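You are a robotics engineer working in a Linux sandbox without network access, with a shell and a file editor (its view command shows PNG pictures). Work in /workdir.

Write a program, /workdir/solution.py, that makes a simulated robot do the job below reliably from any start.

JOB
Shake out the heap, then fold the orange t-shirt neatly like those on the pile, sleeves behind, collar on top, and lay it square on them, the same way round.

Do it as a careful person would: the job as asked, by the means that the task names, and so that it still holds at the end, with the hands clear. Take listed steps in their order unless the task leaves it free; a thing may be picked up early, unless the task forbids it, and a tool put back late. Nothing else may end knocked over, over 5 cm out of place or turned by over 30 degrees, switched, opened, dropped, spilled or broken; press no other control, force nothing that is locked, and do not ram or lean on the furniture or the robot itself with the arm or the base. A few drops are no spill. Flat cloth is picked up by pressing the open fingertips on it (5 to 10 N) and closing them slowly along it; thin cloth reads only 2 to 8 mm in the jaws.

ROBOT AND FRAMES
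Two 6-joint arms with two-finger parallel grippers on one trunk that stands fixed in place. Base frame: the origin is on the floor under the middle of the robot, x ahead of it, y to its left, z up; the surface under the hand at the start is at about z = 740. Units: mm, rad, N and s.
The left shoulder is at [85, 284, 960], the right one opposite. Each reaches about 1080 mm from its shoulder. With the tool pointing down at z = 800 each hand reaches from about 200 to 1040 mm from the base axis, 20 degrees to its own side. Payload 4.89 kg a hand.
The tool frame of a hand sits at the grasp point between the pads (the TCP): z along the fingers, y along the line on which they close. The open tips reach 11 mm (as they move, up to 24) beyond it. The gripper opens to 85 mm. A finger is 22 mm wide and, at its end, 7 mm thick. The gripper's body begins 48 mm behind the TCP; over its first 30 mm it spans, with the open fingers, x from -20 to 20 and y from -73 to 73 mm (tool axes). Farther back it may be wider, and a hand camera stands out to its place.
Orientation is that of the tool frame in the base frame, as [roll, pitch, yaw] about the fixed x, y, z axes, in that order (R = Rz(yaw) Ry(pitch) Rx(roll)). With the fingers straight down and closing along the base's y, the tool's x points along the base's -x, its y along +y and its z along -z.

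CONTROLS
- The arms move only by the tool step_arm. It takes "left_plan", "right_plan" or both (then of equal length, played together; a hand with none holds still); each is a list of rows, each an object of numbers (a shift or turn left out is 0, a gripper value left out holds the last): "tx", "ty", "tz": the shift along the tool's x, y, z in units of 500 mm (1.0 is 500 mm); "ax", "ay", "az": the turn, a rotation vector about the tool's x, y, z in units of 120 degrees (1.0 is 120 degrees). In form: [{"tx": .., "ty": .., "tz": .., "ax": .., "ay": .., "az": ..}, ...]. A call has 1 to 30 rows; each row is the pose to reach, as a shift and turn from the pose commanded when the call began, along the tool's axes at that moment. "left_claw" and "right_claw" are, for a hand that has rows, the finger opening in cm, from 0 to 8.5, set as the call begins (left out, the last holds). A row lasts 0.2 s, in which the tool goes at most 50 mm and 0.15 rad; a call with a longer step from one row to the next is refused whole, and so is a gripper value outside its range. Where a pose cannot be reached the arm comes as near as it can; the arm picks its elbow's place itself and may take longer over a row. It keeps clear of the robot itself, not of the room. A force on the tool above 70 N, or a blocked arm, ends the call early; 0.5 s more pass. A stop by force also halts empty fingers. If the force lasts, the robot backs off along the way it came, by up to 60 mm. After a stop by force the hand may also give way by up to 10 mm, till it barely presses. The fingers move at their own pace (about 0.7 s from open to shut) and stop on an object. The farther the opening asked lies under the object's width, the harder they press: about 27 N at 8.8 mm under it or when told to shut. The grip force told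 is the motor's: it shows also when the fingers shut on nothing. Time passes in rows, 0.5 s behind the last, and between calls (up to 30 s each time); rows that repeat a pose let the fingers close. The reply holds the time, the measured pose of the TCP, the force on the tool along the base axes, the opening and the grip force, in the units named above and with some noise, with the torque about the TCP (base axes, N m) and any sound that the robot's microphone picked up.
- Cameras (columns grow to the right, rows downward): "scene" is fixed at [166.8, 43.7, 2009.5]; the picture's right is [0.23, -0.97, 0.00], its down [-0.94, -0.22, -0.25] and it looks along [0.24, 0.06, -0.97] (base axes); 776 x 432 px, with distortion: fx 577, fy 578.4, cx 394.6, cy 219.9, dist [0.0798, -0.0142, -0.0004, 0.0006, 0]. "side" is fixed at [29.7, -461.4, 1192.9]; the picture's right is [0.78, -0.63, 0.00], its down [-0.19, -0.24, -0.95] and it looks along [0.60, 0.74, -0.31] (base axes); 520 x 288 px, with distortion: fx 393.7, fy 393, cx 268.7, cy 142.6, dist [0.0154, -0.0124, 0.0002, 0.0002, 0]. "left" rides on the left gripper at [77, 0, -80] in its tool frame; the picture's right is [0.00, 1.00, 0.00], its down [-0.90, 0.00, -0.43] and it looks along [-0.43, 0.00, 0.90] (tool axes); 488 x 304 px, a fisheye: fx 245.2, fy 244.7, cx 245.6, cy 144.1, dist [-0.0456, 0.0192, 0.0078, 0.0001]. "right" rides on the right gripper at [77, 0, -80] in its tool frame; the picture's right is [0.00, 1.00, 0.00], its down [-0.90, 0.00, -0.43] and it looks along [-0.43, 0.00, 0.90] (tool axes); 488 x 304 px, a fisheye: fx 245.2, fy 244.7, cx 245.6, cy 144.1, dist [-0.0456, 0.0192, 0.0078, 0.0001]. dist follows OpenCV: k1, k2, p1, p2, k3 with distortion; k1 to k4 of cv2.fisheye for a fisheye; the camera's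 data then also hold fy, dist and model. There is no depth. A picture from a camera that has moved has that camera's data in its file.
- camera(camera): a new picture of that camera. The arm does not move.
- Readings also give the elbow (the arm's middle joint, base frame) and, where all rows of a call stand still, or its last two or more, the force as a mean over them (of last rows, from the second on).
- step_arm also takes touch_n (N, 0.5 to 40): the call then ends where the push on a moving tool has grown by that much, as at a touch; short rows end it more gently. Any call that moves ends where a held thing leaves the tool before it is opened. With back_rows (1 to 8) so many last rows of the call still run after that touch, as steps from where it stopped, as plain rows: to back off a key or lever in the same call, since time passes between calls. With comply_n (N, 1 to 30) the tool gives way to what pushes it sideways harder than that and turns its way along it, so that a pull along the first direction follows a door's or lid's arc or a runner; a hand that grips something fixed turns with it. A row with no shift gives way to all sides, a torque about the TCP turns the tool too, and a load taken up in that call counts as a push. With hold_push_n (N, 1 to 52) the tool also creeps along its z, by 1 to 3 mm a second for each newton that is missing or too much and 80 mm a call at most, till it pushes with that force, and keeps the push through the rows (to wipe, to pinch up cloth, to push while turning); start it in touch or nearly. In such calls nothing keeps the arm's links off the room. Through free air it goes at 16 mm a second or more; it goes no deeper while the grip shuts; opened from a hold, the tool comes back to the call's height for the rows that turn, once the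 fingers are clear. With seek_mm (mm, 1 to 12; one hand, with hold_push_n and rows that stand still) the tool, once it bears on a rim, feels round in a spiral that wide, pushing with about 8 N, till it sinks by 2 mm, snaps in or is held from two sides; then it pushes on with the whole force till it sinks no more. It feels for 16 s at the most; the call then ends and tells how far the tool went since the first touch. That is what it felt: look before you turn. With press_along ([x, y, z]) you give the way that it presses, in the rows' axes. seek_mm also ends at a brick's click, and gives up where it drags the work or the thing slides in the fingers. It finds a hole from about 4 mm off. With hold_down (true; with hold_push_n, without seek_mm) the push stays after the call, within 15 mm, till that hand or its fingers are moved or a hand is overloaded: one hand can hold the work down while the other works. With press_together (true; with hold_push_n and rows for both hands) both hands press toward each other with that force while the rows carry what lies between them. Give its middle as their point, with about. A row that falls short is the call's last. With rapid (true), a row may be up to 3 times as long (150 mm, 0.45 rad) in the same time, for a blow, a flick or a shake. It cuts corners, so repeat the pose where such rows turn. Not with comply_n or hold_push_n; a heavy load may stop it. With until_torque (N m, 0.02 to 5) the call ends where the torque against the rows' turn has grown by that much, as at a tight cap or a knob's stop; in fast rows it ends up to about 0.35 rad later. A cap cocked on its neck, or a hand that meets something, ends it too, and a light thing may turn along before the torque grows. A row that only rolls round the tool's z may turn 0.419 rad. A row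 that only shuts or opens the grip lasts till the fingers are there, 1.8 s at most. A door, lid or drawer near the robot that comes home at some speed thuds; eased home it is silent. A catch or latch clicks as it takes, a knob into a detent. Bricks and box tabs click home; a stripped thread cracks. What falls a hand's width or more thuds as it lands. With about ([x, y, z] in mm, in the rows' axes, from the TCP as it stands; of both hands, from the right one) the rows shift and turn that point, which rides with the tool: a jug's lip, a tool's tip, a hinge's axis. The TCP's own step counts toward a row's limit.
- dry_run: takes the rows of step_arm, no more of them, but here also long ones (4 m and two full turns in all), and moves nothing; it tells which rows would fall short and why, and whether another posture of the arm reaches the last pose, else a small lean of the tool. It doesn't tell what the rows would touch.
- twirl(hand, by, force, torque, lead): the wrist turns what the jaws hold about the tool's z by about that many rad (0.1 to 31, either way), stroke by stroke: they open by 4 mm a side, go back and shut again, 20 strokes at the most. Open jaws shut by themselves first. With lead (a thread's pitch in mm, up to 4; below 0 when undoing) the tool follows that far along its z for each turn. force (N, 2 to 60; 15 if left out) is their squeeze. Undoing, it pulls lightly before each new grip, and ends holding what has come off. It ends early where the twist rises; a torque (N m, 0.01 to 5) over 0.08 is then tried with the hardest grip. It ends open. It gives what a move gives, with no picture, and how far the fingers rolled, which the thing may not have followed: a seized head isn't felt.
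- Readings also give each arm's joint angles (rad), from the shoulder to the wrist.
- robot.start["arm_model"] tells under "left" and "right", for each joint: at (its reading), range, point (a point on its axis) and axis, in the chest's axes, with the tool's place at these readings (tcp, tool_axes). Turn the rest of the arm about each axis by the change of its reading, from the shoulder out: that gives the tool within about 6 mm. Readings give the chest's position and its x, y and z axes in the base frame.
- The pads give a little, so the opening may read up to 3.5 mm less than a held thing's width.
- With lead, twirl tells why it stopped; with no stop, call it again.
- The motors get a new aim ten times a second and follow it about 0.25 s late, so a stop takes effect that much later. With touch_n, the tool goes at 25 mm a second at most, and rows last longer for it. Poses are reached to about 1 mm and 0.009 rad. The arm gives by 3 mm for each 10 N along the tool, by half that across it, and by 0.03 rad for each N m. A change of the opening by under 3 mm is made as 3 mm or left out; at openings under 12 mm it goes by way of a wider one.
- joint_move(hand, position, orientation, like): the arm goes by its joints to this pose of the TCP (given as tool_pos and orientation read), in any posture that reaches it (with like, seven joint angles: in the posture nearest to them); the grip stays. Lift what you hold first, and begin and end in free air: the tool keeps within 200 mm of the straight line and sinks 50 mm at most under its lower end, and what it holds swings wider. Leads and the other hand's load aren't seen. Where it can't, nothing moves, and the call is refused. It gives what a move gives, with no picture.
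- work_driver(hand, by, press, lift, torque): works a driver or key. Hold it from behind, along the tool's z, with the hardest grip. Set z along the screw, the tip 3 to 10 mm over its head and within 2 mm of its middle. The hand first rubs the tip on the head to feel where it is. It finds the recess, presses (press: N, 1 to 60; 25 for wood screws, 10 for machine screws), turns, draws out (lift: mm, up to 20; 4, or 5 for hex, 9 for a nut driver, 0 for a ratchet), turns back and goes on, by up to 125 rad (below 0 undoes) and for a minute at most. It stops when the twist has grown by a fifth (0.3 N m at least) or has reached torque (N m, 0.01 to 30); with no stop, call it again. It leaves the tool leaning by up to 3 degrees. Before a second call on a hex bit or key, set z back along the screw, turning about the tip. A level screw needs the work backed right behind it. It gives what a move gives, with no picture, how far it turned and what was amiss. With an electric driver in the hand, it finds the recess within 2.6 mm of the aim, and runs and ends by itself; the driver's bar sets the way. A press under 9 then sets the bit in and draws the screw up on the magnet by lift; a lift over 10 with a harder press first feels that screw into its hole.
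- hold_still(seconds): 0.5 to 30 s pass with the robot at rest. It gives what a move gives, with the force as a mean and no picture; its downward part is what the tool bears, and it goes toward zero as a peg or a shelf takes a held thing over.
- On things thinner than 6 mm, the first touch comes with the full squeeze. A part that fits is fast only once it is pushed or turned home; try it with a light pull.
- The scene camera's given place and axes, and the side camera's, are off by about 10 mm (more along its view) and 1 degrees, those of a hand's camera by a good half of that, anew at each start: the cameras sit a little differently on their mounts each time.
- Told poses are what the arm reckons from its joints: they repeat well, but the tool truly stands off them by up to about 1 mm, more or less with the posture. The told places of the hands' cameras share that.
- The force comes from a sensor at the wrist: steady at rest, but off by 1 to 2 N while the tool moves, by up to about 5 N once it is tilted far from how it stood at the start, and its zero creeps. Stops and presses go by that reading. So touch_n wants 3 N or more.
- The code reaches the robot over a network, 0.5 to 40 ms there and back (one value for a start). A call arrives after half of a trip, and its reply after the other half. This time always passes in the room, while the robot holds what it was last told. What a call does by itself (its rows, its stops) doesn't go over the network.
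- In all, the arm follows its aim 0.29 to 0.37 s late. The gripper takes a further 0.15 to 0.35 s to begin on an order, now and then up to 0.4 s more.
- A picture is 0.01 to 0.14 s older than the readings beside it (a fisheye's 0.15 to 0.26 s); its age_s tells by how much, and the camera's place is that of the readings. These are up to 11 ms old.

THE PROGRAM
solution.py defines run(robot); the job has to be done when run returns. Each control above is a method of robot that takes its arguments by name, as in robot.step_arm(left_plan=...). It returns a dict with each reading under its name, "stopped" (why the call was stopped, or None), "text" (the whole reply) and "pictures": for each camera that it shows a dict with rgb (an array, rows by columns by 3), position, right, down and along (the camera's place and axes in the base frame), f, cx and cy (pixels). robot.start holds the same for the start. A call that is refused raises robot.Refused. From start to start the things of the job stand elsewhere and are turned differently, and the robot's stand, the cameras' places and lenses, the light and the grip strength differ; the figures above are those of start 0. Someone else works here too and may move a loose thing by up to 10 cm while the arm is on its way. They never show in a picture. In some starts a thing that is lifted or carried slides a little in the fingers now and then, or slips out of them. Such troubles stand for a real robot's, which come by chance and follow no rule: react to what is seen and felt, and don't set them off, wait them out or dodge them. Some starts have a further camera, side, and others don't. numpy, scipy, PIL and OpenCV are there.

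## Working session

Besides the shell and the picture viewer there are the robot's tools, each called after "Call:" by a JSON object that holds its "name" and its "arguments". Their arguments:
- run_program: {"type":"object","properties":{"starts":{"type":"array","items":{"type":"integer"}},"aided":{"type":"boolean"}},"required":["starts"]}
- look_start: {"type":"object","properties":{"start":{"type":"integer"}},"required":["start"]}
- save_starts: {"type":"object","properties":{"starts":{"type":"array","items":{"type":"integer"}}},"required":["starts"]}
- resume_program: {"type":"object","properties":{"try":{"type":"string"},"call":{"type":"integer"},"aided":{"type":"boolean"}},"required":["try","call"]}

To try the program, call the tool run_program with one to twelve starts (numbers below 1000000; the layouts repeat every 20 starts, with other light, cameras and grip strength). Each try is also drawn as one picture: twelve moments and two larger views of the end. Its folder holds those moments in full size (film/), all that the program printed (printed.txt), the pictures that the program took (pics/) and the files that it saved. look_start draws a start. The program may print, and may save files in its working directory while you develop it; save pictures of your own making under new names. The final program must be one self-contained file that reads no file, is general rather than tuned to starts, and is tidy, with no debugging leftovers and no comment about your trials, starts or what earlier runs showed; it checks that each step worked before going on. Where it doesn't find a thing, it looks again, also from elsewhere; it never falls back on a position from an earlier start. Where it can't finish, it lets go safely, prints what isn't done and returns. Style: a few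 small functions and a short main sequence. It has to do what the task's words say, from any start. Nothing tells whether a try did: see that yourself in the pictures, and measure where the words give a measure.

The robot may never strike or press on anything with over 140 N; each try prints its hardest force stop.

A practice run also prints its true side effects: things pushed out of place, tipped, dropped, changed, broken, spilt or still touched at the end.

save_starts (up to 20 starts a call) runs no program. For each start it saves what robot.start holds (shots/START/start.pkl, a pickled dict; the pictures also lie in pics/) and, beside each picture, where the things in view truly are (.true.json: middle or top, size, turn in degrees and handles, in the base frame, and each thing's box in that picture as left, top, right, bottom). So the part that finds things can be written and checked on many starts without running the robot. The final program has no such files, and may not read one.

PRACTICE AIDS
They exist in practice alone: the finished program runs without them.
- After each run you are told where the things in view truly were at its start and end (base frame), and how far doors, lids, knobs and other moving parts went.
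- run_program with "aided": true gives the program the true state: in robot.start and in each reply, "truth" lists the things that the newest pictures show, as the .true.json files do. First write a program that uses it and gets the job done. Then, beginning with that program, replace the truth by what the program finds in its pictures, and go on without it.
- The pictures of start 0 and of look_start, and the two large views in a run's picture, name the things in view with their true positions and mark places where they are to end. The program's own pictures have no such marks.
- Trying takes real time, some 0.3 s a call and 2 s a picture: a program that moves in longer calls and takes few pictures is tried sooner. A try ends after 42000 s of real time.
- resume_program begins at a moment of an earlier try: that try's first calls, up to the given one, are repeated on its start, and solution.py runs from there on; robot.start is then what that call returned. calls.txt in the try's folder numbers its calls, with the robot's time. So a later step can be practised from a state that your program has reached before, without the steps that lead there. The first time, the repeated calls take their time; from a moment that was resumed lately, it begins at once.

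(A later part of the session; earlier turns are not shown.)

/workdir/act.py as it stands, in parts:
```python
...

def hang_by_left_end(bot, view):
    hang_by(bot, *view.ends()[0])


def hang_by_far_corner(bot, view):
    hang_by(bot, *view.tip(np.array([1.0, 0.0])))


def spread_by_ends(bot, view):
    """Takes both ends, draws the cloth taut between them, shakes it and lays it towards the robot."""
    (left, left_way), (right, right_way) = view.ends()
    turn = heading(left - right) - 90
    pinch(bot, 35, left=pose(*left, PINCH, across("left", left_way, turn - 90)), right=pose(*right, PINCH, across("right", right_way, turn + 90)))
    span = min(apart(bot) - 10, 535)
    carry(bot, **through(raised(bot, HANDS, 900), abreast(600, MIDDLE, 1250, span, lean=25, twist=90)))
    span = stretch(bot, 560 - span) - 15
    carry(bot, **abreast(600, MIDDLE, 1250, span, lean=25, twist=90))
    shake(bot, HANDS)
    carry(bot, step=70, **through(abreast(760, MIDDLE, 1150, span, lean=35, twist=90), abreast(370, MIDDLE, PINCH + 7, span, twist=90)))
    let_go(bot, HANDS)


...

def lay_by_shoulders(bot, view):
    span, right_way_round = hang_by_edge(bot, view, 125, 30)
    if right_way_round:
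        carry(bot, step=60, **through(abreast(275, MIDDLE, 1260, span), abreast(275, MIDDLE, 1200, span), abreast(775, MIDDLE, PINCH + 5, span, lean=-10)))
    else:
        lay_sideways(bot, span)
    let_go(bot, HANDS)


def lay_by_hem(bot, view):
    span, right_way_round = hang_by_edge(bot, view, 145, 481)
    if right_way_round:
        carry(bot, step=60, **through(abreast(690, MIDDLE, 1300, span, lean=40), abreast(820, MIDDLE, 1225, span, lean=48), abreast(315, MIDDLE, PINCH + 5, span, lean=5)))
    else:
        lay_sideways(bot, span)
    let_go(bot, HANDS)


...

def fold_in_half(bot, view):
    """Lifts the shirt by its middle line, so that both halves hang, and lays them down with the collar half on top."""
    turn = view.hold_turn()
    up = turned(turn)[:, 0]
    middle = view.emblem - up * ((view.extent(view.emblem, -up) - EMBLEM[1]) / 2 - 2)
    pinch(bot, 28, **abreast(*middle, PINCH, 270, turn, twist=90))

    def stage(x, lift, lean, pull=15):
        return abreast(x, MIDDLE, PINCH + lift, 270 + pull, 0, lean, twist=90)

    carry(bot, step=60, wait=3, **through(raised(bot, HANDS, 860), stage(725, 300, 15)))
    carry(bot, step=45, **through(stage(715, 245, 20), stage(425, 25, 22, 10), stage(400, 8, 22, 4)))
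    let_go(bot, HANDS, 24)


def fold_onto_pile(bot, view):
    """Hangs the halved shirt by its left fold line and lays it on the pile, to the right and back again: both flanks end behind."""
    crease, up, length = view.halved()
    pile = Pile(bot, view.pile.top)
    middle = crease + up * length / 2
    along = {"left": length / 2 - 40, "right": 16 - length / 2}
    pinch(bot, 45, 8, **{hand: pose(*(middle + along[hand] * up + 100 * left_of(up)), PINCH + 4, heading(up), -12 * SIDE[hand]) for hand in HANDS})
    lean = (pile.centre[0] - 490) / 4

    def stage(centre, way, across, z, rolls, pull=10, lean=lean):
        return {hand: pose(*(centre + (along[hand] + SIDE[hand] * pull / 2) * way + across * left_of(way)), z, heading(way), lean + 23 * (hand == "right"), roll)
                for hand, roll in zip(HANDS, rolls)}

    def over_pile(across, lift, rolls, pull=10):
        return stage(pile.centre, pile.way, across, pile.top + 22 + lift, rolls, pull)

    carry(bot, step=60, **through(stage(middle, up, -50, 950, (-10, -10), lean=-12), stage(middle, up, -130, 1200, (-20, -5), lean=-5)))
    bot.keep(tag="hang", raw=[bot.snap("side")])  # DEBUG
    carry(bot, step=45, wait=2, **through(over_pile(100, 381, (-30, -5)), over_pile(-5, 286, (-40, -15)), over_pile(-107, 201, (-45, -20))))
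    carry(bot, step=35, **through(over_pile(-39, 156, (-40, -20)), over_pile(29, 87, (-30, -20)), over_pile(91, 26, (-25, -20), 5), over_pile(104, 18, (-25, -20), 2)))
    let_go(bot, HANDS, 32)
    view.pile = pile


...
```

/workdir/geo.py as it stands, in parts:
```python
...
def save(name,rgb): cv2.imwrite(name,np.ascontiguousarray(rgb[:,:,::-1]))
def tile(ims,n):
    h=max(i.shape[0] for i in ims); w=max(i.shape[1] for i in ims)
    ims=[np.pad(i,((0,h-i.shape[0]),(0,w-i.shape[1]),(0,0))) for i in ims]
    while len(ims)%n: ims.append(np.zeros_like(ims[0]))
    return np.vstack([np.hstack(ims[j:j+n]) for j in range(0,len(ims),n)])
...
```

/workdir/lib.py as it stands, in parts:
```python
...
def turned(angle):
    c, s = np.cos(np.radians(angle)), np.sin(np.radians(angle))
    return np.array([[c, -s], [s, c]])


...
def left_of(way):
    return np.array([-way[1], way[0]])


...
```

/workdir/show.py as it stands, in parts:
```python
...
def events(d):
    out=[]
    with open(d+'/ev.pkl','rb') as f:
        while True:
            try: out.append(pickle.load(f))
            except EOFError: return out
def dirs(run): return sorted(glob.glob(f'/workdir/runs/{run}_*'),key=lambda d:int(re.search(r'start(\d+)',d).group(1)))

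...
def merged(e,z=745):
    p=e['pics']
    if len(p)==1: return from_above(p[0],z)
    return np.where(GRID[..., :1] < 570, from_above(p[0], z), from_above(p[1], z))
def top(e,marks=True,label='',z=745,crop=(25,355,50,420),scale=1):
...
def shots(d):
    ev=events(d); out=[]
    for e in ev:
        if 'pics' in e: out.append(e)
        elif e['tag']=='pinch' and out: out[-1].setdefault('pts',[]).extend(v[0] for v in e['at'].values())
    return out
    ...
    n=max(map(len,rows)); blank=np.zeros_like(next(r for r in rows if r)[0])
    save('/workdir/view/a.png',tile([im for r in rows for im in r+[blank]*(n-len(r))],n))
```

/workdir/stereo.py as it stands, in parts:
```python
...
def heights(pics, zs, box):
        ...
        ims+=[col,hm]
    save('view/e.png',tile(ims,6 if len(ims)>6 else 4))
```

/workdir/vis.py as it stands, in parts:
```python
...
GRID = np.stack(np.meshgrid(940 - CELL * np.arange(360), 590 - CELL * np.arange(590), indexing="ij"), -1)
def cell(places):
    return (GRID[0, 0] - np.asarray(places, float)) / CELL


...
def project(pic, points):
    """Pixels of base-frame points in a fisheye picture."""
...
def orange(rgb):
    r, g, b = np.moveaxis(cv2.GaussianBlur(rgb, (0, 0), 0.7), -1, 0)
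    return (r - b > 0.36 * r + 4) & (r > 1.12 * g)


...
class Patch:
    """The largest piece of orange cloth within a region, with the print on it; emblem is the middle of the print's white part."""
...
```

Call:
{"name": "run_program", "arguments": {"starts": [0,1,2,3,4,5,6,7,8,9,10,11], "aided": true}}

```text
start 0: the program ran to its end; ended at 428 s after 252 calls; force stops 0; side effects: none; picture: runs/023_start0/film.png
truly, at the start (base frame, mm): orange t-shirt middle [488.0, 82.0, 772.0], its own corners (two of the hem, then the upper outer ends) [[424.0, 73.0, 741.0], [499.0, 83.0, 741.0], [592.0, 22.0, 741.0], [459.0, 3.0, 741.0]], the middle of its top edge [565.0, -9.0, 743.0], 18% lying open; folded orange t-shirt middle [469.0, -333.0, 800.0], turned -92.0 degrees; folded orange t-shirt middle [471.0, -340.0, 779.0], turned -90.0 degrees; folded orange t-shirt middle [476.0, -336.0, 758.0], turned -93.0 degrees; shirt board middle [473.0, -337.0, 744.0], turned -92.0 degrees
truly, at the end (base frame, mm): orange t-shirt middle [469.0, 91.0, 746.0], its own corners (two of the hem, then the upper outer ends) [[371.0, 382.0, 749.0], [545.0, 160.0, 746.0], [339.0, -180.0, 755.0], [699.0, 198.0, 743.0]], the middle of its top edge [575.0, -64.0, 742.0], 64% lying open; folded orange t-shirt middle [469.0, -333.0, 800.0], turned -92.0 degrees; folded orange t-shirt middle [471.0, -340.0, 779.0], turned -90.0 degrees; folded orange t-shirt middle [476.0, -336.0, 758.0], turned -93.0 degrees; shirt board middle [473.0, -337.0, 744.0], turned -92.0 degrees

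start 1: the program ran to its end; ended at 440 s after 251 calls; force stops 0; side effects: none; picture: runs/023_start1/film.png
truly, at the start (base frame, mm): orange t-shirt middle [506.0, 56.0, 772.0], its own corners (two of the hem, then the upper outer ends) [[538.0, 0.0, 741.0], [501.0, 66.0, 741.0], [524.0, 175.0, 741.0], [590.0, 57.0, 741.0]], the middle of its top edge [562.0, 161.0, 743.0], 18% lying open; folded orange t-shirt middle [439.0, -333.0, 800.0], turned -93.0 degrees; folded orange t-shirt middle [441.0, -341.0, 779.0], turned -91.0 degrees; folded orange t-shirt middle [447.0, -337.0, 758.0], turned -94.0 degrees; shirt board middle [444.0, -337.0, 744.0], turned -93.0 degrees
truly, at the end (base frame, mm): orange t-shirt middle [500.0, 61.0, 757.0], its own corners (two of the hem, then the upper outer ends) [[408.0, -80.0, 742.0], [321.0, -98.0, 747.0], [582.0, 122.0, 770.0], [618.0, 191.0, 756.0]], the middle of its top edge [606.0, 163.0, 747.0], 40% lying open; folded orange t-shirt middle [439.0, -333.0, 800.0], turned -93.0 degrees; folded orange t-shirt middle [441.0, -341.0, 779.0], turned -91.0 degrees; folded orange t-shirt middle [447.0, -337.0, 758.0], turned -94.0 degrees; shirt board middle [444.0, -337.0, 744.0], turned -93.0 degrees

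start 2: the program ran to its end; ended at 245 s after 145 calls; force stops 0; side effects: none; picture: runs/023_start2/film.png
truly, at the start (base frame, mm): orange t-shirt middle [523.0, 84.0, 772.0], its own corners (two of the hem, then the upper outer ends) [[558.0, 138.0, 741.0], [516.0, 75.0, 741.0], [409.0, 45.0, 741.0], [482.0, 158.0, 741.0]], the middle of its top edge [404.0, 85.0, 743.0], 18% lying open; folded orange t-shirt middle [437.0, -335.0, 800.0], turned -88.0 degrees; folded orange t-shirt middle [443.0, -339.0, 779.0], turned -87.0 degrees; folded orange t-shirt middle [446.0, -334.0, 758.0], turned -90.0 degrees; shirt board middle [441.0, -337.0, 744.0], turned -88.0 degrees
truly, at the end (base frame, mm): orange t-shirt middle [426.0, -331.0, 821.0], its own corners (two of the hem, then the upper outer ends) [[546.0, -301.0, 814.0], [542.0, -370.0, 812.0], [434.0, -304.0, 811.0], [439.0, -368.0, 823.0]], the middle of its top edge [546.0, -325.0, 817.0], 30% lying open; folded orange t-shirt middle [437.0, -334.0, 800.0], turned -88.0 degrees; folded orange t-shirt middle [443.0, -339.0, 779.0], turned -87.0 degrees; folded orange t-shirt middle [446.0, -334.0, 758.0], turned -90.0 degrees; shirt board middle [441.0, -337.0, 744.0], turned -88.0 degrees

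start 3: the program ran to its end; ended at 458 s after 263 calls; force stops 0; side effects: none; picture: runs/023_start3/film.png
truly, at the start (base frame, mm): orange t-shirt middle [491.0, 87.0, 772.0], its own corners (two of the hem, then the upper outer ends) [[428.0, 97.0, 741.0], [502.0, 84.0, 741.0], [573.0, -1.0, 741.0], [440.0, 20.0, 741.0]], the middle of its top edge [538.0, -22.0, 743.0], 18% lying open; folded orange t-shirt middle [456.0, -334.0, 800.0], turned -85.0 degrees; folded orange t-shirt middle [462.0, -336.0, 779.0], turned -84.0 degrees; folded orange t-shirt middle [468.0, -332.0, 758.0], turned -87.0 degrees; shirt board middle [461.0, -337.0, 744.0], turned -86.0 degrees
truly, at the end (base frame, mm): orange t-shirt middle [462.0, 53.0, 746.0], its own corners (two of the hem, then the upper outer ends) [[371.0, 350.0, 749.0], [511.0, 112.0, 742.0], [384.0, -166.0, 765.0], [681.0, 165.0, 743.0]], the middle of its top edge [567.0, -95.0, 742.0], 61% lying open; folded orange t-shirt middle [456.0, -334.0, 800.0], turned -85.0 degrees; folded orange t-shirt middle [462.0, -336.0, 779.0], turned -84.0 degrees; folded orange t-shirt middle [468.0, -332.0, 758.0], turned -87.0 degrees; shirt board middle [461.0, -337.0, 744.0], turned -86.0 degrees

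start 4: the program ran to its end; ended at 288 s after 165 calls; force stops 0; side effects: none; picture: runs/023_start4/film.png
truly, at the start (base frame, mm): orange t-shirt middle [487.0, 80.0, 772.0], its own corners (two of the hem, then the upper outer ends) [[425.0, 65.0, 741.0], [499.0, 82.0, 741.0], [597.0, 30.0, 741.0], [466.0, -1.0, 741.0]], the middle of its top edge [573.0, -3.0, 743.0], 18% lying open; folded orange t-shirt middle [458.0, -334.0, 800.0], turned -91.0 degrees; folded orange t-shirt middle [462.0, -340.0, 779.0], turned -89.0 degrees; folded orange t-shirt middle [466.0, -336.0, 758.0], turned -92.0 degrees; shirt board middle [462.0, -337.0, 744.0], turned -91.0 degrees
truly, at the end (base frame, mm): orange t-shirt middle [449.0, -330.0, 822.0], its own corners (two of the hem, then the upper outer ends) [[550.0, -296.0, 812.0], [536.0, -315.0, 812.0], [474.0, -317.0, 811.0], [473.0, -360.0, 820.0]], the middle of its top edge [581.0, -325.0, 813.0], 30% lying open; folded orange t-shirt middle [458.0, -334.0, 800.0], turned -91.0 degrees; folded orange t-shirt middle [462.0, -340.0, 779.0], turned -89.0 degrees; folded orange t-shirt middle [466.0, -336.0, 758.0], turned -92.0 degrees; shirt board middle [462.0, -337.0, 744.0], turned -91.0 degrees

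start 5: the program ran to its end; ended at 466 s after 269 calls; force stops 0; side effects: none; picture: runs/023_start5/film.png
truly, at the start (base frame, mm): orange t-shirt middle [507.0, 68.0, 770.0], its own corners (two of the hem, then the upper outer ends) [[492.0, -11.0, 742.0], [536.0, 60.0, 744.0], [593.0, 63.0, 741.0], [422.0, 7.0, 741.0]], the middle of its top edge [524.0, 168.0, 749.0], 18% lying open; folded orange t-shirt middle [438.0, -334.0, 800.0], turned -89.0 degrees; folded orange t-shirt middle [444.0, -339.0, 779.0], turned -88.0 degrees; folded orange t-shirt middle [446.0, -335.0, 758.0], turned -90.0 degrees; shirt board middle [443.0, -337.0, 744.0], turned -89.0 degrees
truly, at the end (base frame, mm): orange t-shirt middle [430.0, 113.0, 749.0], its own corners (two of the hem, then the upper outer ends) [[372.0, -180.0, 746.0], [474.0, -31.0, 742.0], [483.0, 308.0, 747.0], [568.0, 138.0, 742.0]], the middle of its top edge [354.0, 310.0, 755.0], 47% lying open; folded orange t-shirt middle [438.0, -334.0, 800.0], turned -89.0 degrees; folded orange t-shirt middle [444.0, -339.0, 779.0], turned -88.0 degrees; folded orange t-shirt middle [446.0, -335.0, 758.0], turned -90.0 degrees; shirt board middle [443.0, -337.0, 744.0], turned -89.0 degrees

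start 6: the program ran to its end; ended at 446 s after 254 calls; force stops 0; side effects: none; picture: runs/023_start6/film.png
truly, at the start (base frame, mm): orange t-shirt middle [500.0, 77.0, 770.0], its own corners (two of the hem, then the upper outer ends) [[438.0, 128.0, 742.0], [478.0, 56.0, 744.0], [454.0, 4.0, 741.0], [486.0, 181.0, 741.0]], the middle of its top edge [579.0, 15.0, 749.0], 18% lying open; folded orange t-shirt middle [440.0, -334.0, 800.0], turned -87.0 degrees; folded orange t-shirt middle [447.0, -337.0, 779.0], turned -86.0 degrees; folded orange t-shirt middle [451.0, -333.0, 758.0], turned -89.0 degrees; shirt board middle [445.0, -336.0, 744.0], turned -87.0 degrees
truly, at the end (base frame, mm): orange t-shirt middle [479.0, 30.0, 756.0], its own corners (two of the hem, then the upper outer ends) [[607.0, 19.0, 742.0], [626.0, 198.0, 744.0], [590.0, 204.0, 760.0], [362.0, -124.0, 786.0]], the middle of its top edge [471.0, 12.0, 760.0], 37% lying open; folded orange t-shirt middle [440.0, -334.0, 800.0], turned -87.0 degrees; folded orange t-shirt middle [447.0, -337.0, 779.0], turned -86.0 degrees; folded orange t-shirt middle [451.0, -333.0, 758.0], turned -89.0 degrees; shirt board middle [445.0, -336.0, 744.0], turned -87.0 degrees

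start 7: the program ran to its end; ended at 257 s after 156 calls; force stops 0; side effects: none; picture: runs/023_start7/film.png
truly, at the start (base frame, mm): orange t-shirt middle [495.0, 90.0, 772.0], its own corners (two of the hem, then the upper outer ends) [[437.0, 119.0, 741.0], [505.0, 85.0, 741.0], [548.0, -17.0, 741.0], [427.0, 41.0, 741.0]], the middle of its top edge [509.0, -27.0, 743.0], 18% lying open; folded orange t-shirt middle [472.0, -333.0, 800.0], turned -97.0 degrees; folded orange t-shirt middle [473.0, -344.0, 779.0], turned -96.0 degrees; folded orange t-shirt middle [479.0, -341.0, 758.0], turned -98.0 degrees; shirt board middle [476.0, -337.0, 744.0], turned -97.0 degrees
truly, at the end (base frame, mm): orange t-shirt middle [471.0, -328.0, 821.0], its own corners (two of the hem, then the upper outer ends) [[580.0, -322.0, 812.0], [579.0, -378.0, 812.0], [496.0, -297.0, 811.0], [482.0, -372.0, 827.0]], the middle of its top edge [595.0, -336.0, 812.0], 28% lying open; folded orange t-shirt middle [472.0, -333.0, 800.0], turned -97.0 degrees; folded orange t-shirt middle [473.0, -344.0, 779.0], turned -96.0 degrees; folded orange t-shirt middle [479.0, -341.0, 758.0], turned -98.0 degrees; shirt board middle [476.0, -337.0, 744.0], turned -97.0 degrees

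start 8: the program ran to its end; ended at 205 s after 128 calls; force stops 0; side effects: none; picture: runs/023_start8/film.png
truly, at the start (base frame, mm): orange t-shirt middle [499.0, 74.0, 770.0], its own corners (two of the hem, then the upper outer ends) [[420.0, 83.0, 742.0], [493.0, 44.0, 744.0], [500.0, -13.0, 741.0], [432.0, 154.0, 741.0]], the middle of its top edge [600.0, 64.0, 749.0], 17% lying open; folded orange t-shirt middle [421.0, -333.0, 800.0], turned -86.0 degrees; folded orange t-shirt middle [428.0, -335.0, 779.0], turned -85.0 degrees; folded orange t-shirt middle [433.0, -331.0, 758.0], turned -87.0 degrees; shirt board middle [426.0, -336.0, 744.0], turned -86.0 degrees
truly, at the end (base frame, mm): orange t-shirt middle [409.0, -332.0, 821.0], its own corners (two of the hem, then the upper outer ends) [[525.0, -279.0, 821.0], [535.0, -358.0, 812.0], [439.0, -296.0, 811.0], [415.0, -353.0, 828.0]], the middle of its top edge [526.0, -307.0, 819.0], 29% lying open; folded orange t-shirt middle [421.0, -333.0, 800.0], turned -86.0 degrees; folded orange t-shirt middle [428.0, -335.0, 779.0], turned -85.0 degrees; folded orange t-shirt middle [433.0, -331.0, 758.0], turned -87.0 degrees; shirt board middle [426.0, -336.0, 744.0], turned -86.0 degrees

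start 9: the program ran to its end; ended at 260 s after 162 calls; force stops 0; side effects: none; picture: runs/023_start9/film.png
truly, at the start (base frame, mm): orange t-shirt middle [497.0, 92.0, 772.0], its own corners (two of the hem, then the upper outer ends) [[444.0, 128.0, 741.0], [506.0, 85.0, 741.0], [535.0, -22.0, 741.0], [423.0, 53.0, 741.0]], the middle of its top edge [494.0, -27.0, 743.0], 18% lying open; folded orange t-shirt middle [530.0, -332.0, 800.0], turned -86.0 degrees; folded orange t-shirt middle [537.0, -335.0, 779.0], turned -85.0 degrees; folded orange t-shirt middle [542.0, -330.0, 758.0], turned -88.0 degrees; shirt board middle [535.0, -335.0, 744.0], turned -87.0 degrees
truly, at the end (base frame, mm): orange t-shirt middle [523.0, -333.0, 823.0], its own corners (two of the hem, then the upper outer ends) [[638.0, -276.0, 812.0], [631.0, -344.0, 812.0], [508.0, -331.0, 811.0], [559.0, -365.0, 830.0]], the middle of its top edge [641.0, -327.0, 819.0], 28% lying open; folded orange t-shirt middle [530.0, -332.0, 800.0], turned -87.0 degrees; folded orange t-shirt middle [537.0, -335.0, 779.0], turned -85.0 degrees; folded orange t-shirt middle [542.0, -330.0, 758.0], turned -88.0 degrees; shirt board middle [535.0, -335.0, 744.0], turned -87.0 degrees

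start 10: the program ran to its end; ended at 294 s after 173 calls; force stops 0; side effects: none; picture: runs/023_start10/film.png
truly, at the start (base frame, mm): orange t-shirt middle [508.0, 68.0, 770.0], its own corners (two of the hem, then the upper outer ends) [[501.0, -12.0, 742.0], [537.0, 63.0, 744.0], [594.0, 72.0, 741.0], [430.0, -2.0, 741.0]], the middle of its top edge [514.0, 169.0, 749.0], 18% lying open; folded orange t-shirt middle [520.0, -331.0, 800.0], turned -98.0 degrees; folded orange t-shirt middle [522.0, -343.0, 779.0], turned -97.0 degrees; folded orange t-shirt middle [528.0, -340.0, 758.0], turned -99.0 degrees; shirt board middle [524.0, -335.0, 744.0], turned -98.0 degrees
truly, at the end (base frame, mm): orange t-shirt middle [521.0, -326.0, 823.0], its own corners (two of the hem, then the upper outer ends) [[651.0, -295.0, 811.0], [632.0, -346.0, 812.0], [542.0, -292.0, 811.0], [532.0, -367.0, 825.0]], the middle of its top edge [636.0, -336.0, 820.0], 27% lying open; folded orange t-shirt middle [520.0, -331.0, 800.0], turned -98.0 degrees; folded orange t-shirt middle [522.0, -343.0, 779.0], turned -97.0 degrees; folded orange t-shirt middle [528.0, -340.0, 758.0], turned -99.0 degrees; shirt board middle [524.0, -335.0, 744.0], turned -98.0 degrees

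start 11: the program ran to its end; ended at 468 s after 272 calls; force stops 0; side effects: none; picture: runs/023_start11/film.png
truly, at the start (base frame, mm): orange t-shirt middle [508.0, 81.0, 770.0], its own corners (two of the hem, then the upper outer ends) [[557.0, 145.0, 742.0], [486.0, 102.0, 744.0], [434.0, 125.0, 741.0], [612.0, 98.0, 741.0]], the middle of its top edge [448.0, 0.0, 749.0], 17% lying open; folded orange t-shirt middle [451.0, -332.0, 800.0], turned -90.0 degrees; folded orange t-shirt middle [456.0, -337.0, 779.0], turned -89.0 degrees; folded orange t-shirt middle [459.0, -333.0, 758.0], turned -91.0 degrees; shirt board middle [456.0, -335.0, 744.0], turned -90.0 degrees
truly, at the end (base frame, mm): orange t-shirt middle [441.0, -326.0, 821.0], its own corners (two of the hem, then the upper outer ends) [[559.0, -303.0, 817.0], [562.0, -371.0, 812.0], [458.0, -298.0, 811.0], [457.0, -353.0, 826.0]], the middle of its top edge [557.0, -321.0, 818.0], 29% lying open; folded orange t-shirt middle [451.0, -332.0, 800.0], turned -90.0 degrees; folded orange t-shirt middle [456.0, -337.0, 779.0], turned -89.0 degrees; folded orange t-shirt middle [459.0, -333.0, 758.0], turned -91.0 degrees; shirt board middle [456.0, -335.0, 744.0], turned -90.0 degrees
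```

```bash
cd /workdir
cat > sheet.py <<'E'
"""views of a batch: sheet.py RUN scale cols starts [first] [last]"""
from show import *
run,sc,n=sys.argv[1],float(sys.argv[2]),int(sys.argv[3]); only=sys.argv[4].split(',') if len(sys.argv)>4 and sys.argv[4]!='all' else None
a=int(sys.argv[5]) if len(sys.argv)>5 else 0; b=int(sys.argv[6]) if len(sys.argv)>6 else 99
N={'hang_by_left_end':'line','hang_by_far_corner':'far','spread_by_ends':'pair','lay_by_shoulders':'SH','lay_by_hem':'HEM','fold_in_half':'HALF','fold_onto_pile':'Z'}
ims=[]
for d in dirs(run):
    s=d.split('start')[1]
    if only and s not in only: continue
    row=[]
    for k,e in list(enumerate(shots(d)))[a:b]:
        im=top(e,label=f"{s}.{k+1} {N.get(e['tag'],e['tag'])}",scale=sc,crop=(45,355,85,405))
        if 'score' in e and (N.get(e['tag'],'a')[0].isupper() or sc>.7): cv2.putText(im,e['score'],(1,im.shape[0]-3),0,.36,(160,0,0),1)
        row.append(im)
    ims+=row+([np.zeros_like(row[0])]*(-len(row)%n) if len(row)>2 else [])
save('view/a.png',tile(ims,n))
E
for s in 0 1 2 3 4 5 6 7 8 9 10 11; do echo -n "$s: "; grep -E "VIEW|SETBACK" runs/023_start$s/log.txt | awk '{if($1=="VIEW"){printf "%s(%s,%s) ", $4,$10,$12} else printf "[%s] ", $0}' | sed 's/hang_by_left_end/line/g; s/hang_by_far_corner/far/g; s/spread_by_ends/pair/g; s/lay_by_shoulders/SH/g; s/lay_by_hem/HEM/g; s/fold_in_half/HALF/g; s/fold_onto_pile/Z/g'; echo; done; grep -h SHORT runs/023*/log.txt | cut -c1-400 | head; python sheet.py 023 0.68 8 0,1,3
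```

```text
0: line(A30,L201) line(A41,L240) line(A62,L466) pair(A59,L472) far(A116,L486) line(A64,L455) line(A64,L428) line(A63,L424) pair(A74,L473) far(A90,L518) [SETBACK the fingers missed the cloth] pair(A90,L516) far(A92,L522) [SETBACK an arm stopped short] line(A82,L445) line(A57,L408) pair(A64,L513) 
1: line(A32,L211) line(A61,L409) line(A48,L459) line(A60,L465) pair(A65,L507) SH(A125,L527) far(A120,L437) line(A52,L427) line(A57,L443) line(A58,L437) pair(A52,L475) far(A67,L519) line(A63,L404) line(A69,L449) line(A58,L412) 
2: line(A32,L200) line(A38,L263) pair(A67,L493) SH(A110,L524) HEM(A134,L478) HALF(A157,L503) Z(A97,L442) 
3: line(A31,L204) line(A39,L233) line(A58,L341) line(A64,L469) pair(A74,L448) far(A87,L476) pair(A70,L516) SH(A124,L546) HEM(A137,L457) SH(A164,L494) HALF(A148,L507) [SETBACK the cloth slipped from the fingers] far(A27,L184) line(A40,L249) line(A46,L331) pair(A62,L483) 
4: line(A30,L196) line(A38,L247) pair(A57,L494) SH(A125,L498) HEM(A130,L435) SH(A146,L461) HALF(A156,L502) Z(A89,L409) 
5: line(A29,L207) line(A52,L375) line(A55,L450) line(A52,L455) pair(A49,L471) SH(A105,L503) SH(A128,L431) far(A119,L474) line(A61,L427) pair(A64,L483) SH(A100,L521) far(A124,L433) pair(A77,L481) far(A123,L496) pair(A59,L474) 
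6: line(A31,L211) line(A61,L437) line(A67,L428) line(A63,L446) pair(A69,L443) SH(A87,L491) far(A68,L333) pair(A65,L474) far(A91,L526) line(A60,L456) line(A61,L431) line(A65,L382) pair(A53,L425) far(A59,L462) line(A61,L337) 
7: line(A32,L206) line(A37,L227) line(A49,L340) line(A59,L452) pair(A55,L460) SH(A119,L518) HALF(A147,L497) Z(A91,L392) 
8: line(A30,L208) line(A55,L446) pair(A74,L501) SH(A118,L521) HALF(A140,L482) Z(A87,L398) 
9: line(A30,L202) line(A38,L239) line(A55,L374) pair(A77,L480) SH(A89,L507) HEM(A129,L438) HALF(A148,L490) Z(A78,L358) 
10: line(A30,L212) line(A56,L381) line(A57,L440) line(A61,L400) pair(A50,L430) SH(A106,L460) HEM(A139,L488) HALF(A167,L508) Z(A94,L386) 
11: line(A30,L207) line(A53,L441) line(A78,L441) line(A64,L462) pair(A61,L452) SH(A103,L483) far(A133,L445) pair(A68,L481) far(A125,L522) pair(A81,L484) SH(A113,L512) SH(A145,L488) HEM(A135,L483) HALF(A164,L518) Z(A92,L397) 
SHORT [[640.0, 340.0, 1350.0, -90.0, 25.0, 0.0]] ht_ft_force: [0.2, 0.4, 0.0] right_wrist_torque: [-0.04, 0.02, 0.0] right_grip_width: 85.3 right_finger_force: 0.0 right_joint angles: [-0.03, -0.182, 0.0, 1.714, 1.534, 1.574, -0.03] right_elbow: [-15.9, -410.9, 1378.0] left joints allow a turn about the tool's z of: [1.222, -4.887] chest position: [-0.2, 0.1, 960.0] chest axes: [[1.0, 0.0001, 0.0]
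```

View /workdir/view/a.png

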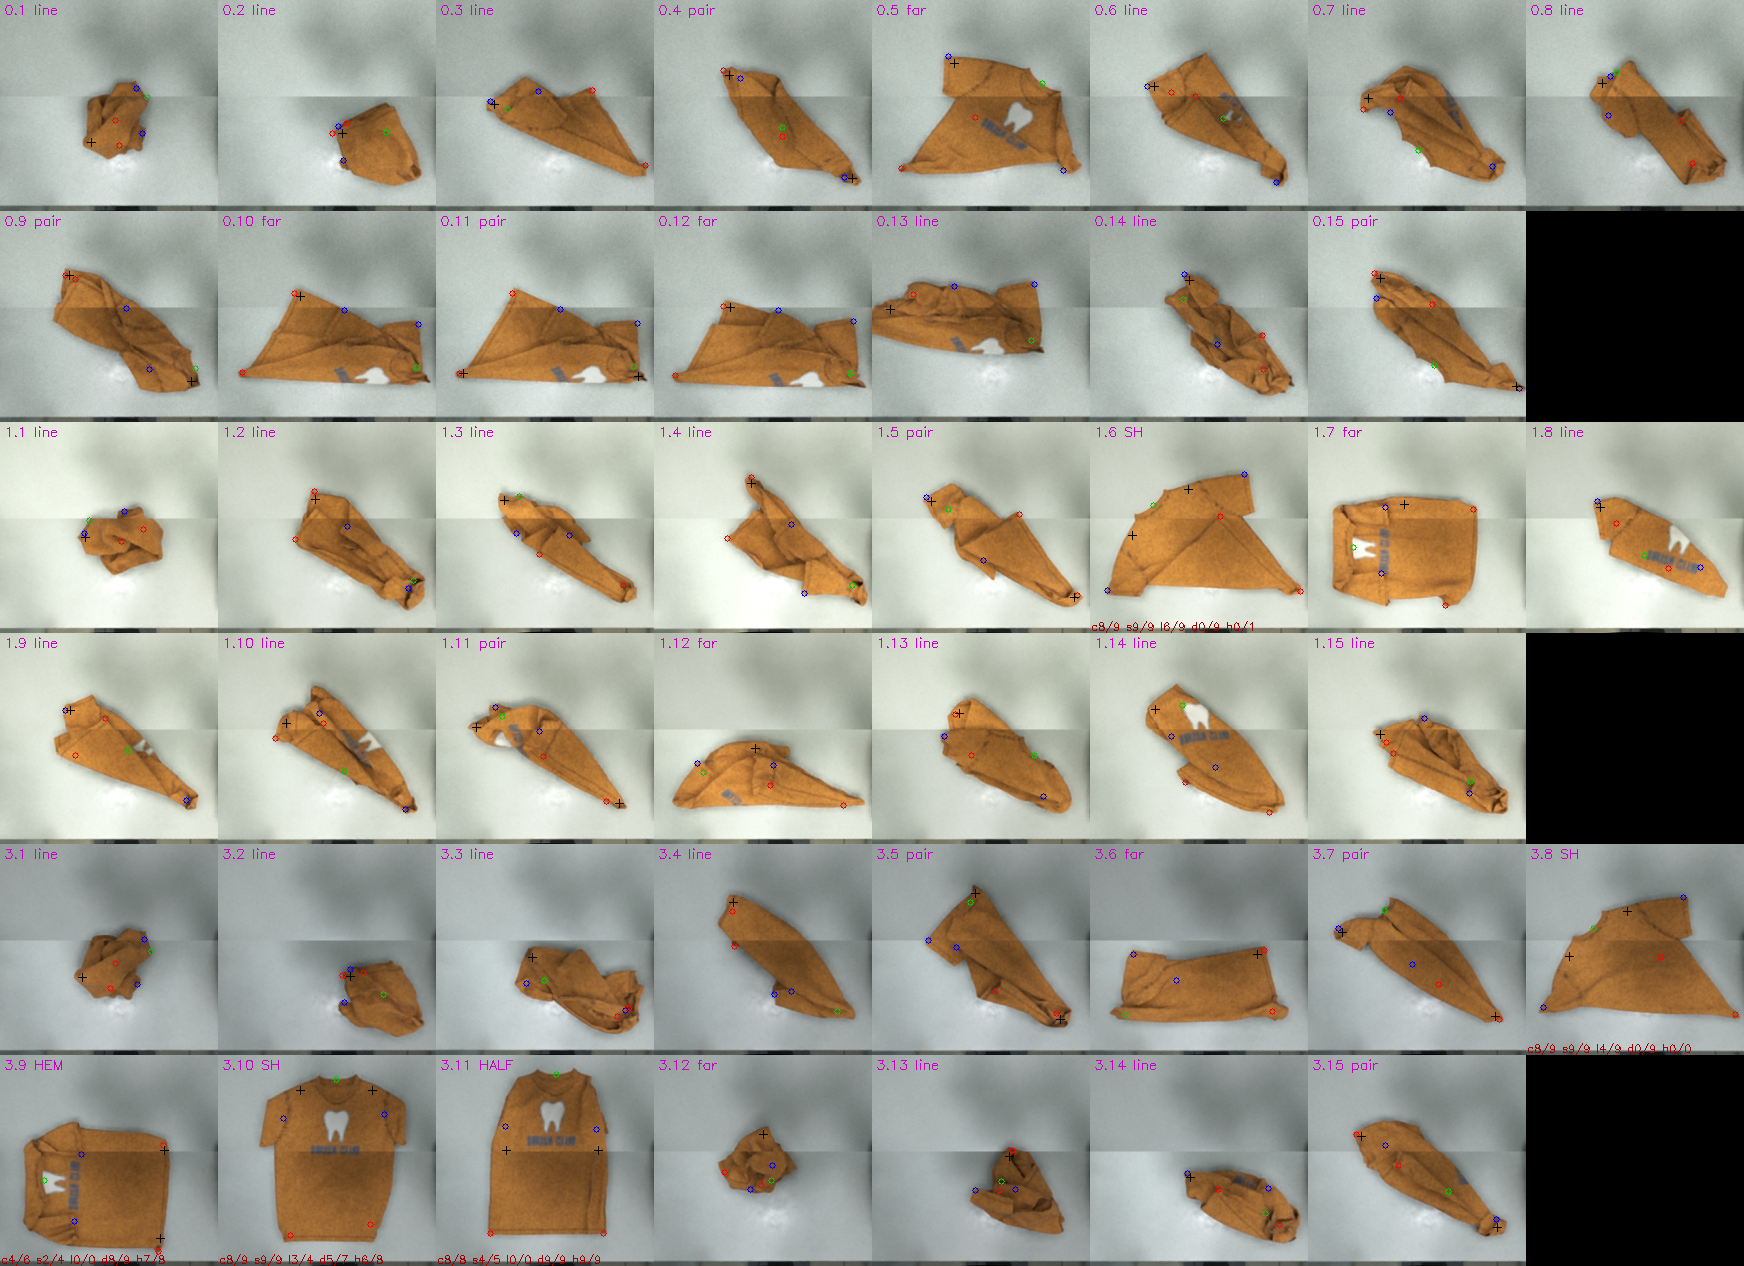

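```bash
cd /workdir; python sheet.py 023 0.68 8 5,6,11; python stereo.py 023 3
```

```text
023_start0 height pct [800.  801.5 804.5 807.5 812. ] top 768.0
023_start1 height pct [800.  801.5 804.5 807.5 810.5] top 794.0
023_start2 height pct [819.5 827.  828.5 831.5 836. ] top 843.0
023_start3 height pct [800.  801.5 806.  807.5 812. ] top 772.0
023_start4 height pct [822.5 831.5 834.5 839.  846.5] top 844.0
023_start5 height pct [800.  800.  800.  803.  807.5] top 771.0
023_start6 height pct [800.  800.  801.5 804.5 807.5] top 803.0
023_start7 height pct [818.  825.5 827.  831.5 839. ] top 850.0
023_start8 height pct [819.5 827.  831.5 834.5 839. ] top 846.0
023_start9 height pct [819.5 828.5 831.5 837.5 848. ] top 859.0
23_start10 height pct [816.5 828.5 831.5 836.  852.5] top 862.0
23_start11 height pct [821. 827. 830. 833. 842.] top 843.0
```

View /workdir/view/a.png

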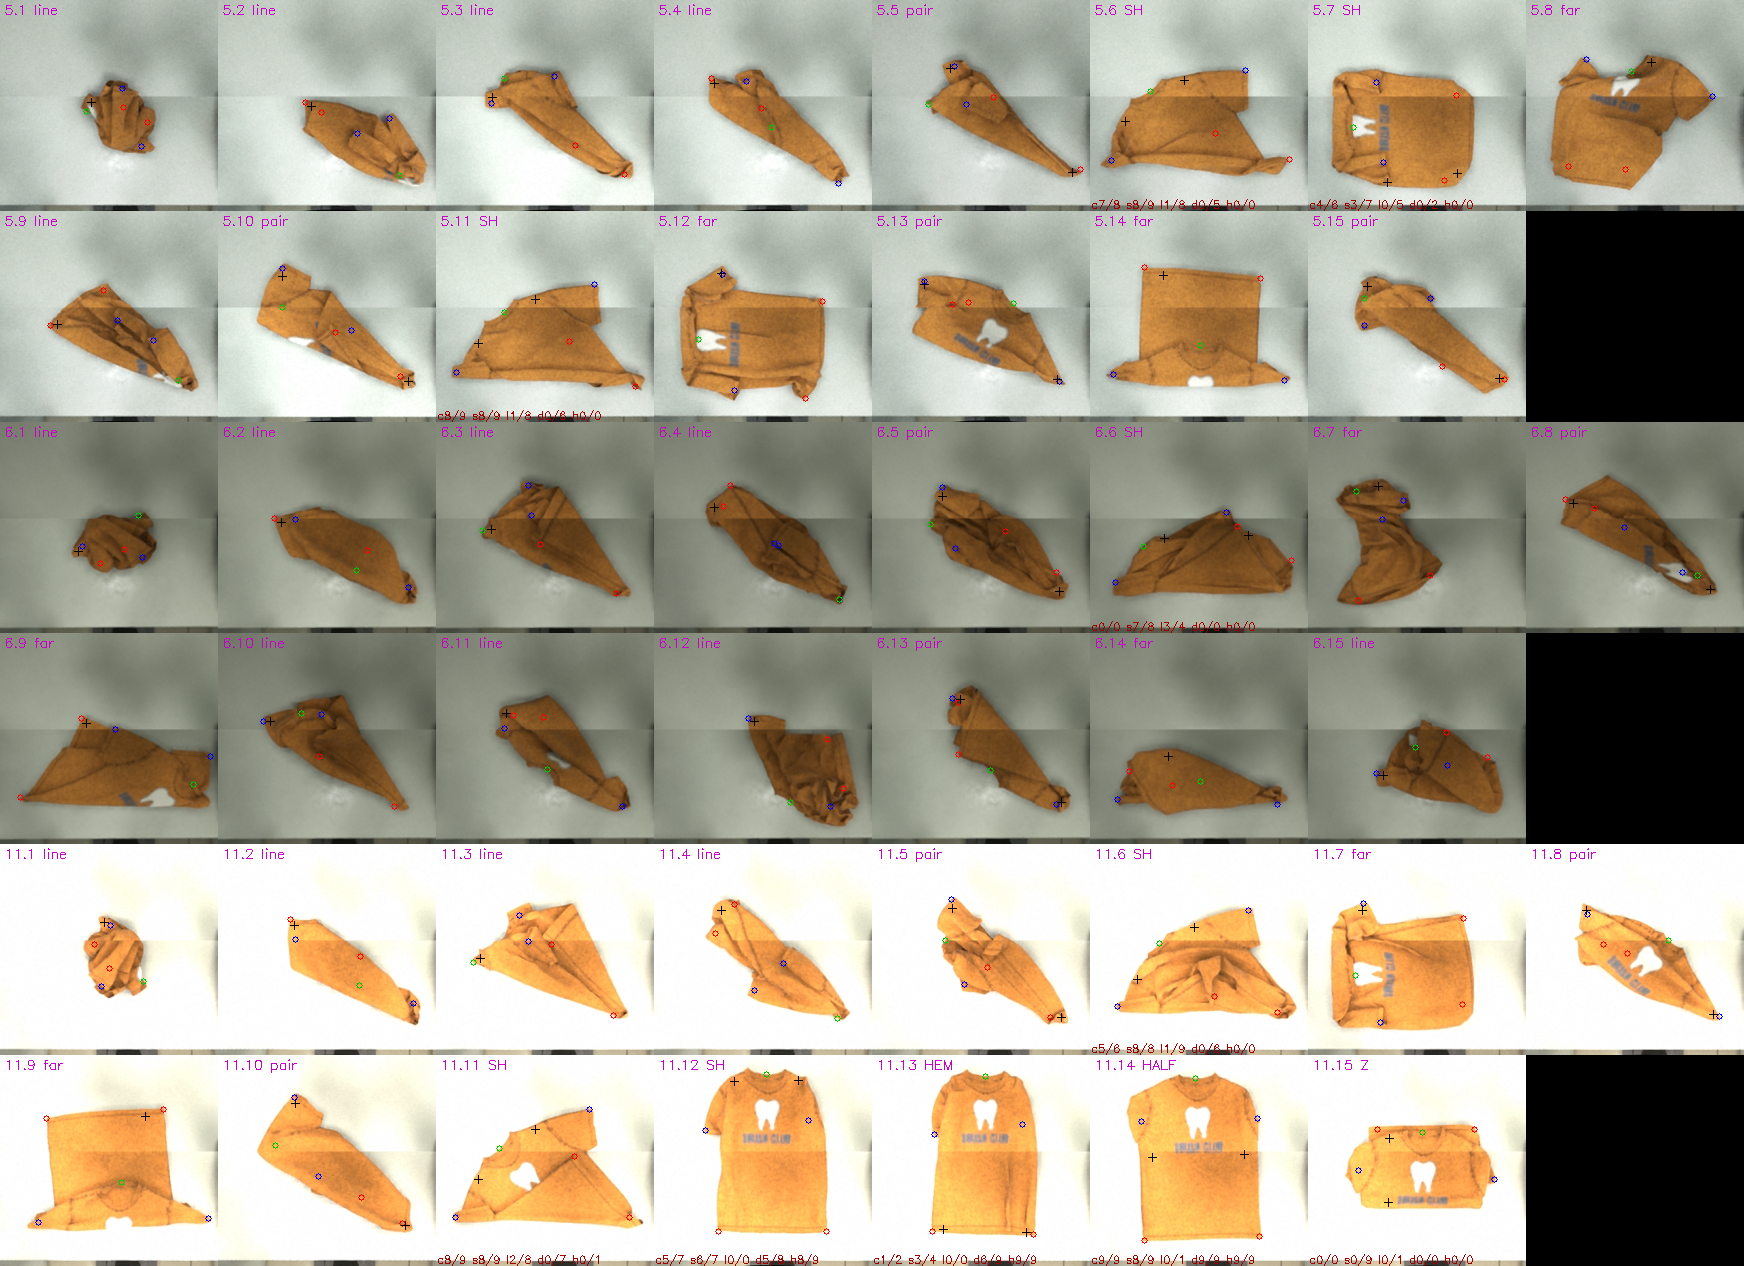

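```bash
cd /workdir; cat > ends.py <<'E'
"""halved view and end state of each try that reached the pile"""
from stereo import *
ims=[]
only=sys.argv[2].split(',') if len(sys.argv)>2 else None
for d in dirs(sys.argv[1]):
    if only and d.split('start')[1] not in only: continue
    ev=events(d); sh=shots(d); zs=[k for k,e in enumerate(ev) if e['tag']=='fold_onto_pile']
    for k in zs:
        nxt=[e for e in ev[k+1:] if e['tag'] in('end','fold_onto_pile')]
        if not nxt or nxt[0]['tag']!='end': continue
        e=nxt[0]; c0,w,ptop=e['pile']
        if e['truth'] and e['truth']['centre'][1]>-200: continue
        c=cell(c0).astype(int); box=(c[0]-78,c[0]+78,c[1]-72,c[1]+72)
        h,col,q=heights(e['raw'],np.arange(800,880,1.5),box)
        hm=cv2.applyColorMap(((h-805)/60*255).clip(0,255).astype(np.uint8),cv2.COLORMAP_TURBO)[...,::-1].copy()
        G=cv2.resize(GRID[box[0]:box[1],box[2]:box[3]].astype(np.float32),None,fx=2,fy=2).astype(float)
        col=cv2.remap(np.ascontiguousarray(e['raw'][0]['rgb']),project(e['raw'][0],np.dstack([G,np.full(G.shape[:2],828.)])).astype(np.float32),None,cv2.INTER_CUBIC)
        m=ndimage.binary_fill_holes(orange(col.astype(np.float32))); hm[~m]//=4
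        pile=[t for t in e['things'] or [] if t['name'].startswith('folded')]
        if pile: t=max(pile,key=lambda t:t['centre'][2]); c0=np.array(t['centre'][:2]); w=turned(t['yaw']+90)[:,0]
        R=np.array([w,left_of(w)]); P=c0+np.array([[122,107.5],[122,-107.5],[-122,-107.5],[-122,107.5]])@R
        px=((cell(P)-[box[0],box[2]])*2)[:,::-1].astype(np.int32)
        for im in (hm,col): cv2.polylines(im,[px],True,(0,0,255),1)
        L=(G[m]-c0)@R.T; s=f"{d.split('start')[1]:>4} seen far/near/left/right {L[:,0].max()-122:.0f} {-L[:,0].min()-122:.0f} {L[:,1].max()-107.5:.0f} {-L[:,1].min()-107.5:.0f} h50/95 {np.percentile(h[ndimage.binary_erosion(m,iterations=12)],[50,95]).round()-810}"
        t=e['truth']
        if t: s+=f" top {t['top_z']-810:.0f} corners {((np.array(t['corners'])[:,:2]-c0)@R.T).round().astype(int).tolist()} neck {((np.array(t['neck'])[:2]-c0)@R.T).round()} own {((np.array(t['own_corners'])[:,:2]-c0)@R.T).round().astype(int).tolist()}"
        print(s.replace(', ',' '))
        cv2.putText(col,d.split('start')[1],(4,14),0,.5,(255,0,255),1)
        v=ev[k]; em=Patch(merged(v),GRID[...,1]>-215).emblem; r,cc=cell(em).astype(int)
        half=top(v,scale=1.3,crop=(r-120,r+120,cc-125,cc+125))
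        ims.append(np.hstack([cv2.resize(half,(325,312)),col,hm]))
save('view/e.png',tile(ims,2))
E
python ends.py 023
```

```text
   2 seen far/near/left/right -2 8 3 -5 h50/95 [20. 59.] top 33 corners [[-119 105] [-118 -80] [118 -89] [119 103]] neck [109.   5.] own [[110 29] [104 -40] [-2 30] [1 -34]]
   4 seen far/near/left/right 6 12 9 -2 h50/95 [24. 48.] top 34 corners [[-138 -47] [102 -108] [108 99] [-127 110]] neck [123.  11.] own [[91 40] [78 20] [16 17] [15 -26]]
   7 seen far/near/left/right 8 2 3 -12 h50/95 [18. 32.] top 40 corners [[-99 -82] [114 -97] [114 104] [-123 101]] neck [122.  12.] own [[106 24] [112 -32] [19 39] [15 -37]]
   8 seen far/near/left/right -1 9 0 -3 h50/95 [22. 40.] top 36 corners [[-131 101] [-103 -100] [116 -99] [103 108]] neck [107.  19.] own [[108 47] [112 -33] [21 36] [-7 -20]]
   9 seen far/near/left/right -4 0 -3 -1 h50/95 [23. 38.] top 49 corners [[-120 94] [-80 -103] [122 -92] [110 101]] neck [111.  -1.] own [[111 50] [100 -17] [-22 2] [27 -34]]
  10 seen far/near/left/right 5 1 4 -10 h50/95 [22. 42.] top 52 corners [[-90 -68] [126 -85] [125 105] [-119 94]] neck [116.  11.] own [[125 54] [113 1] [16 42] [17 -34]]
  11 seen far/near/left/right -0 2 4 -4 h50/95 [20. 65.] top 33 corners [[-128 100] [-100 -90] [119 -91] [115 106]] neck [106.  11.] own [[108 29] [111 -39] [7 34] [6 -21]]
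```

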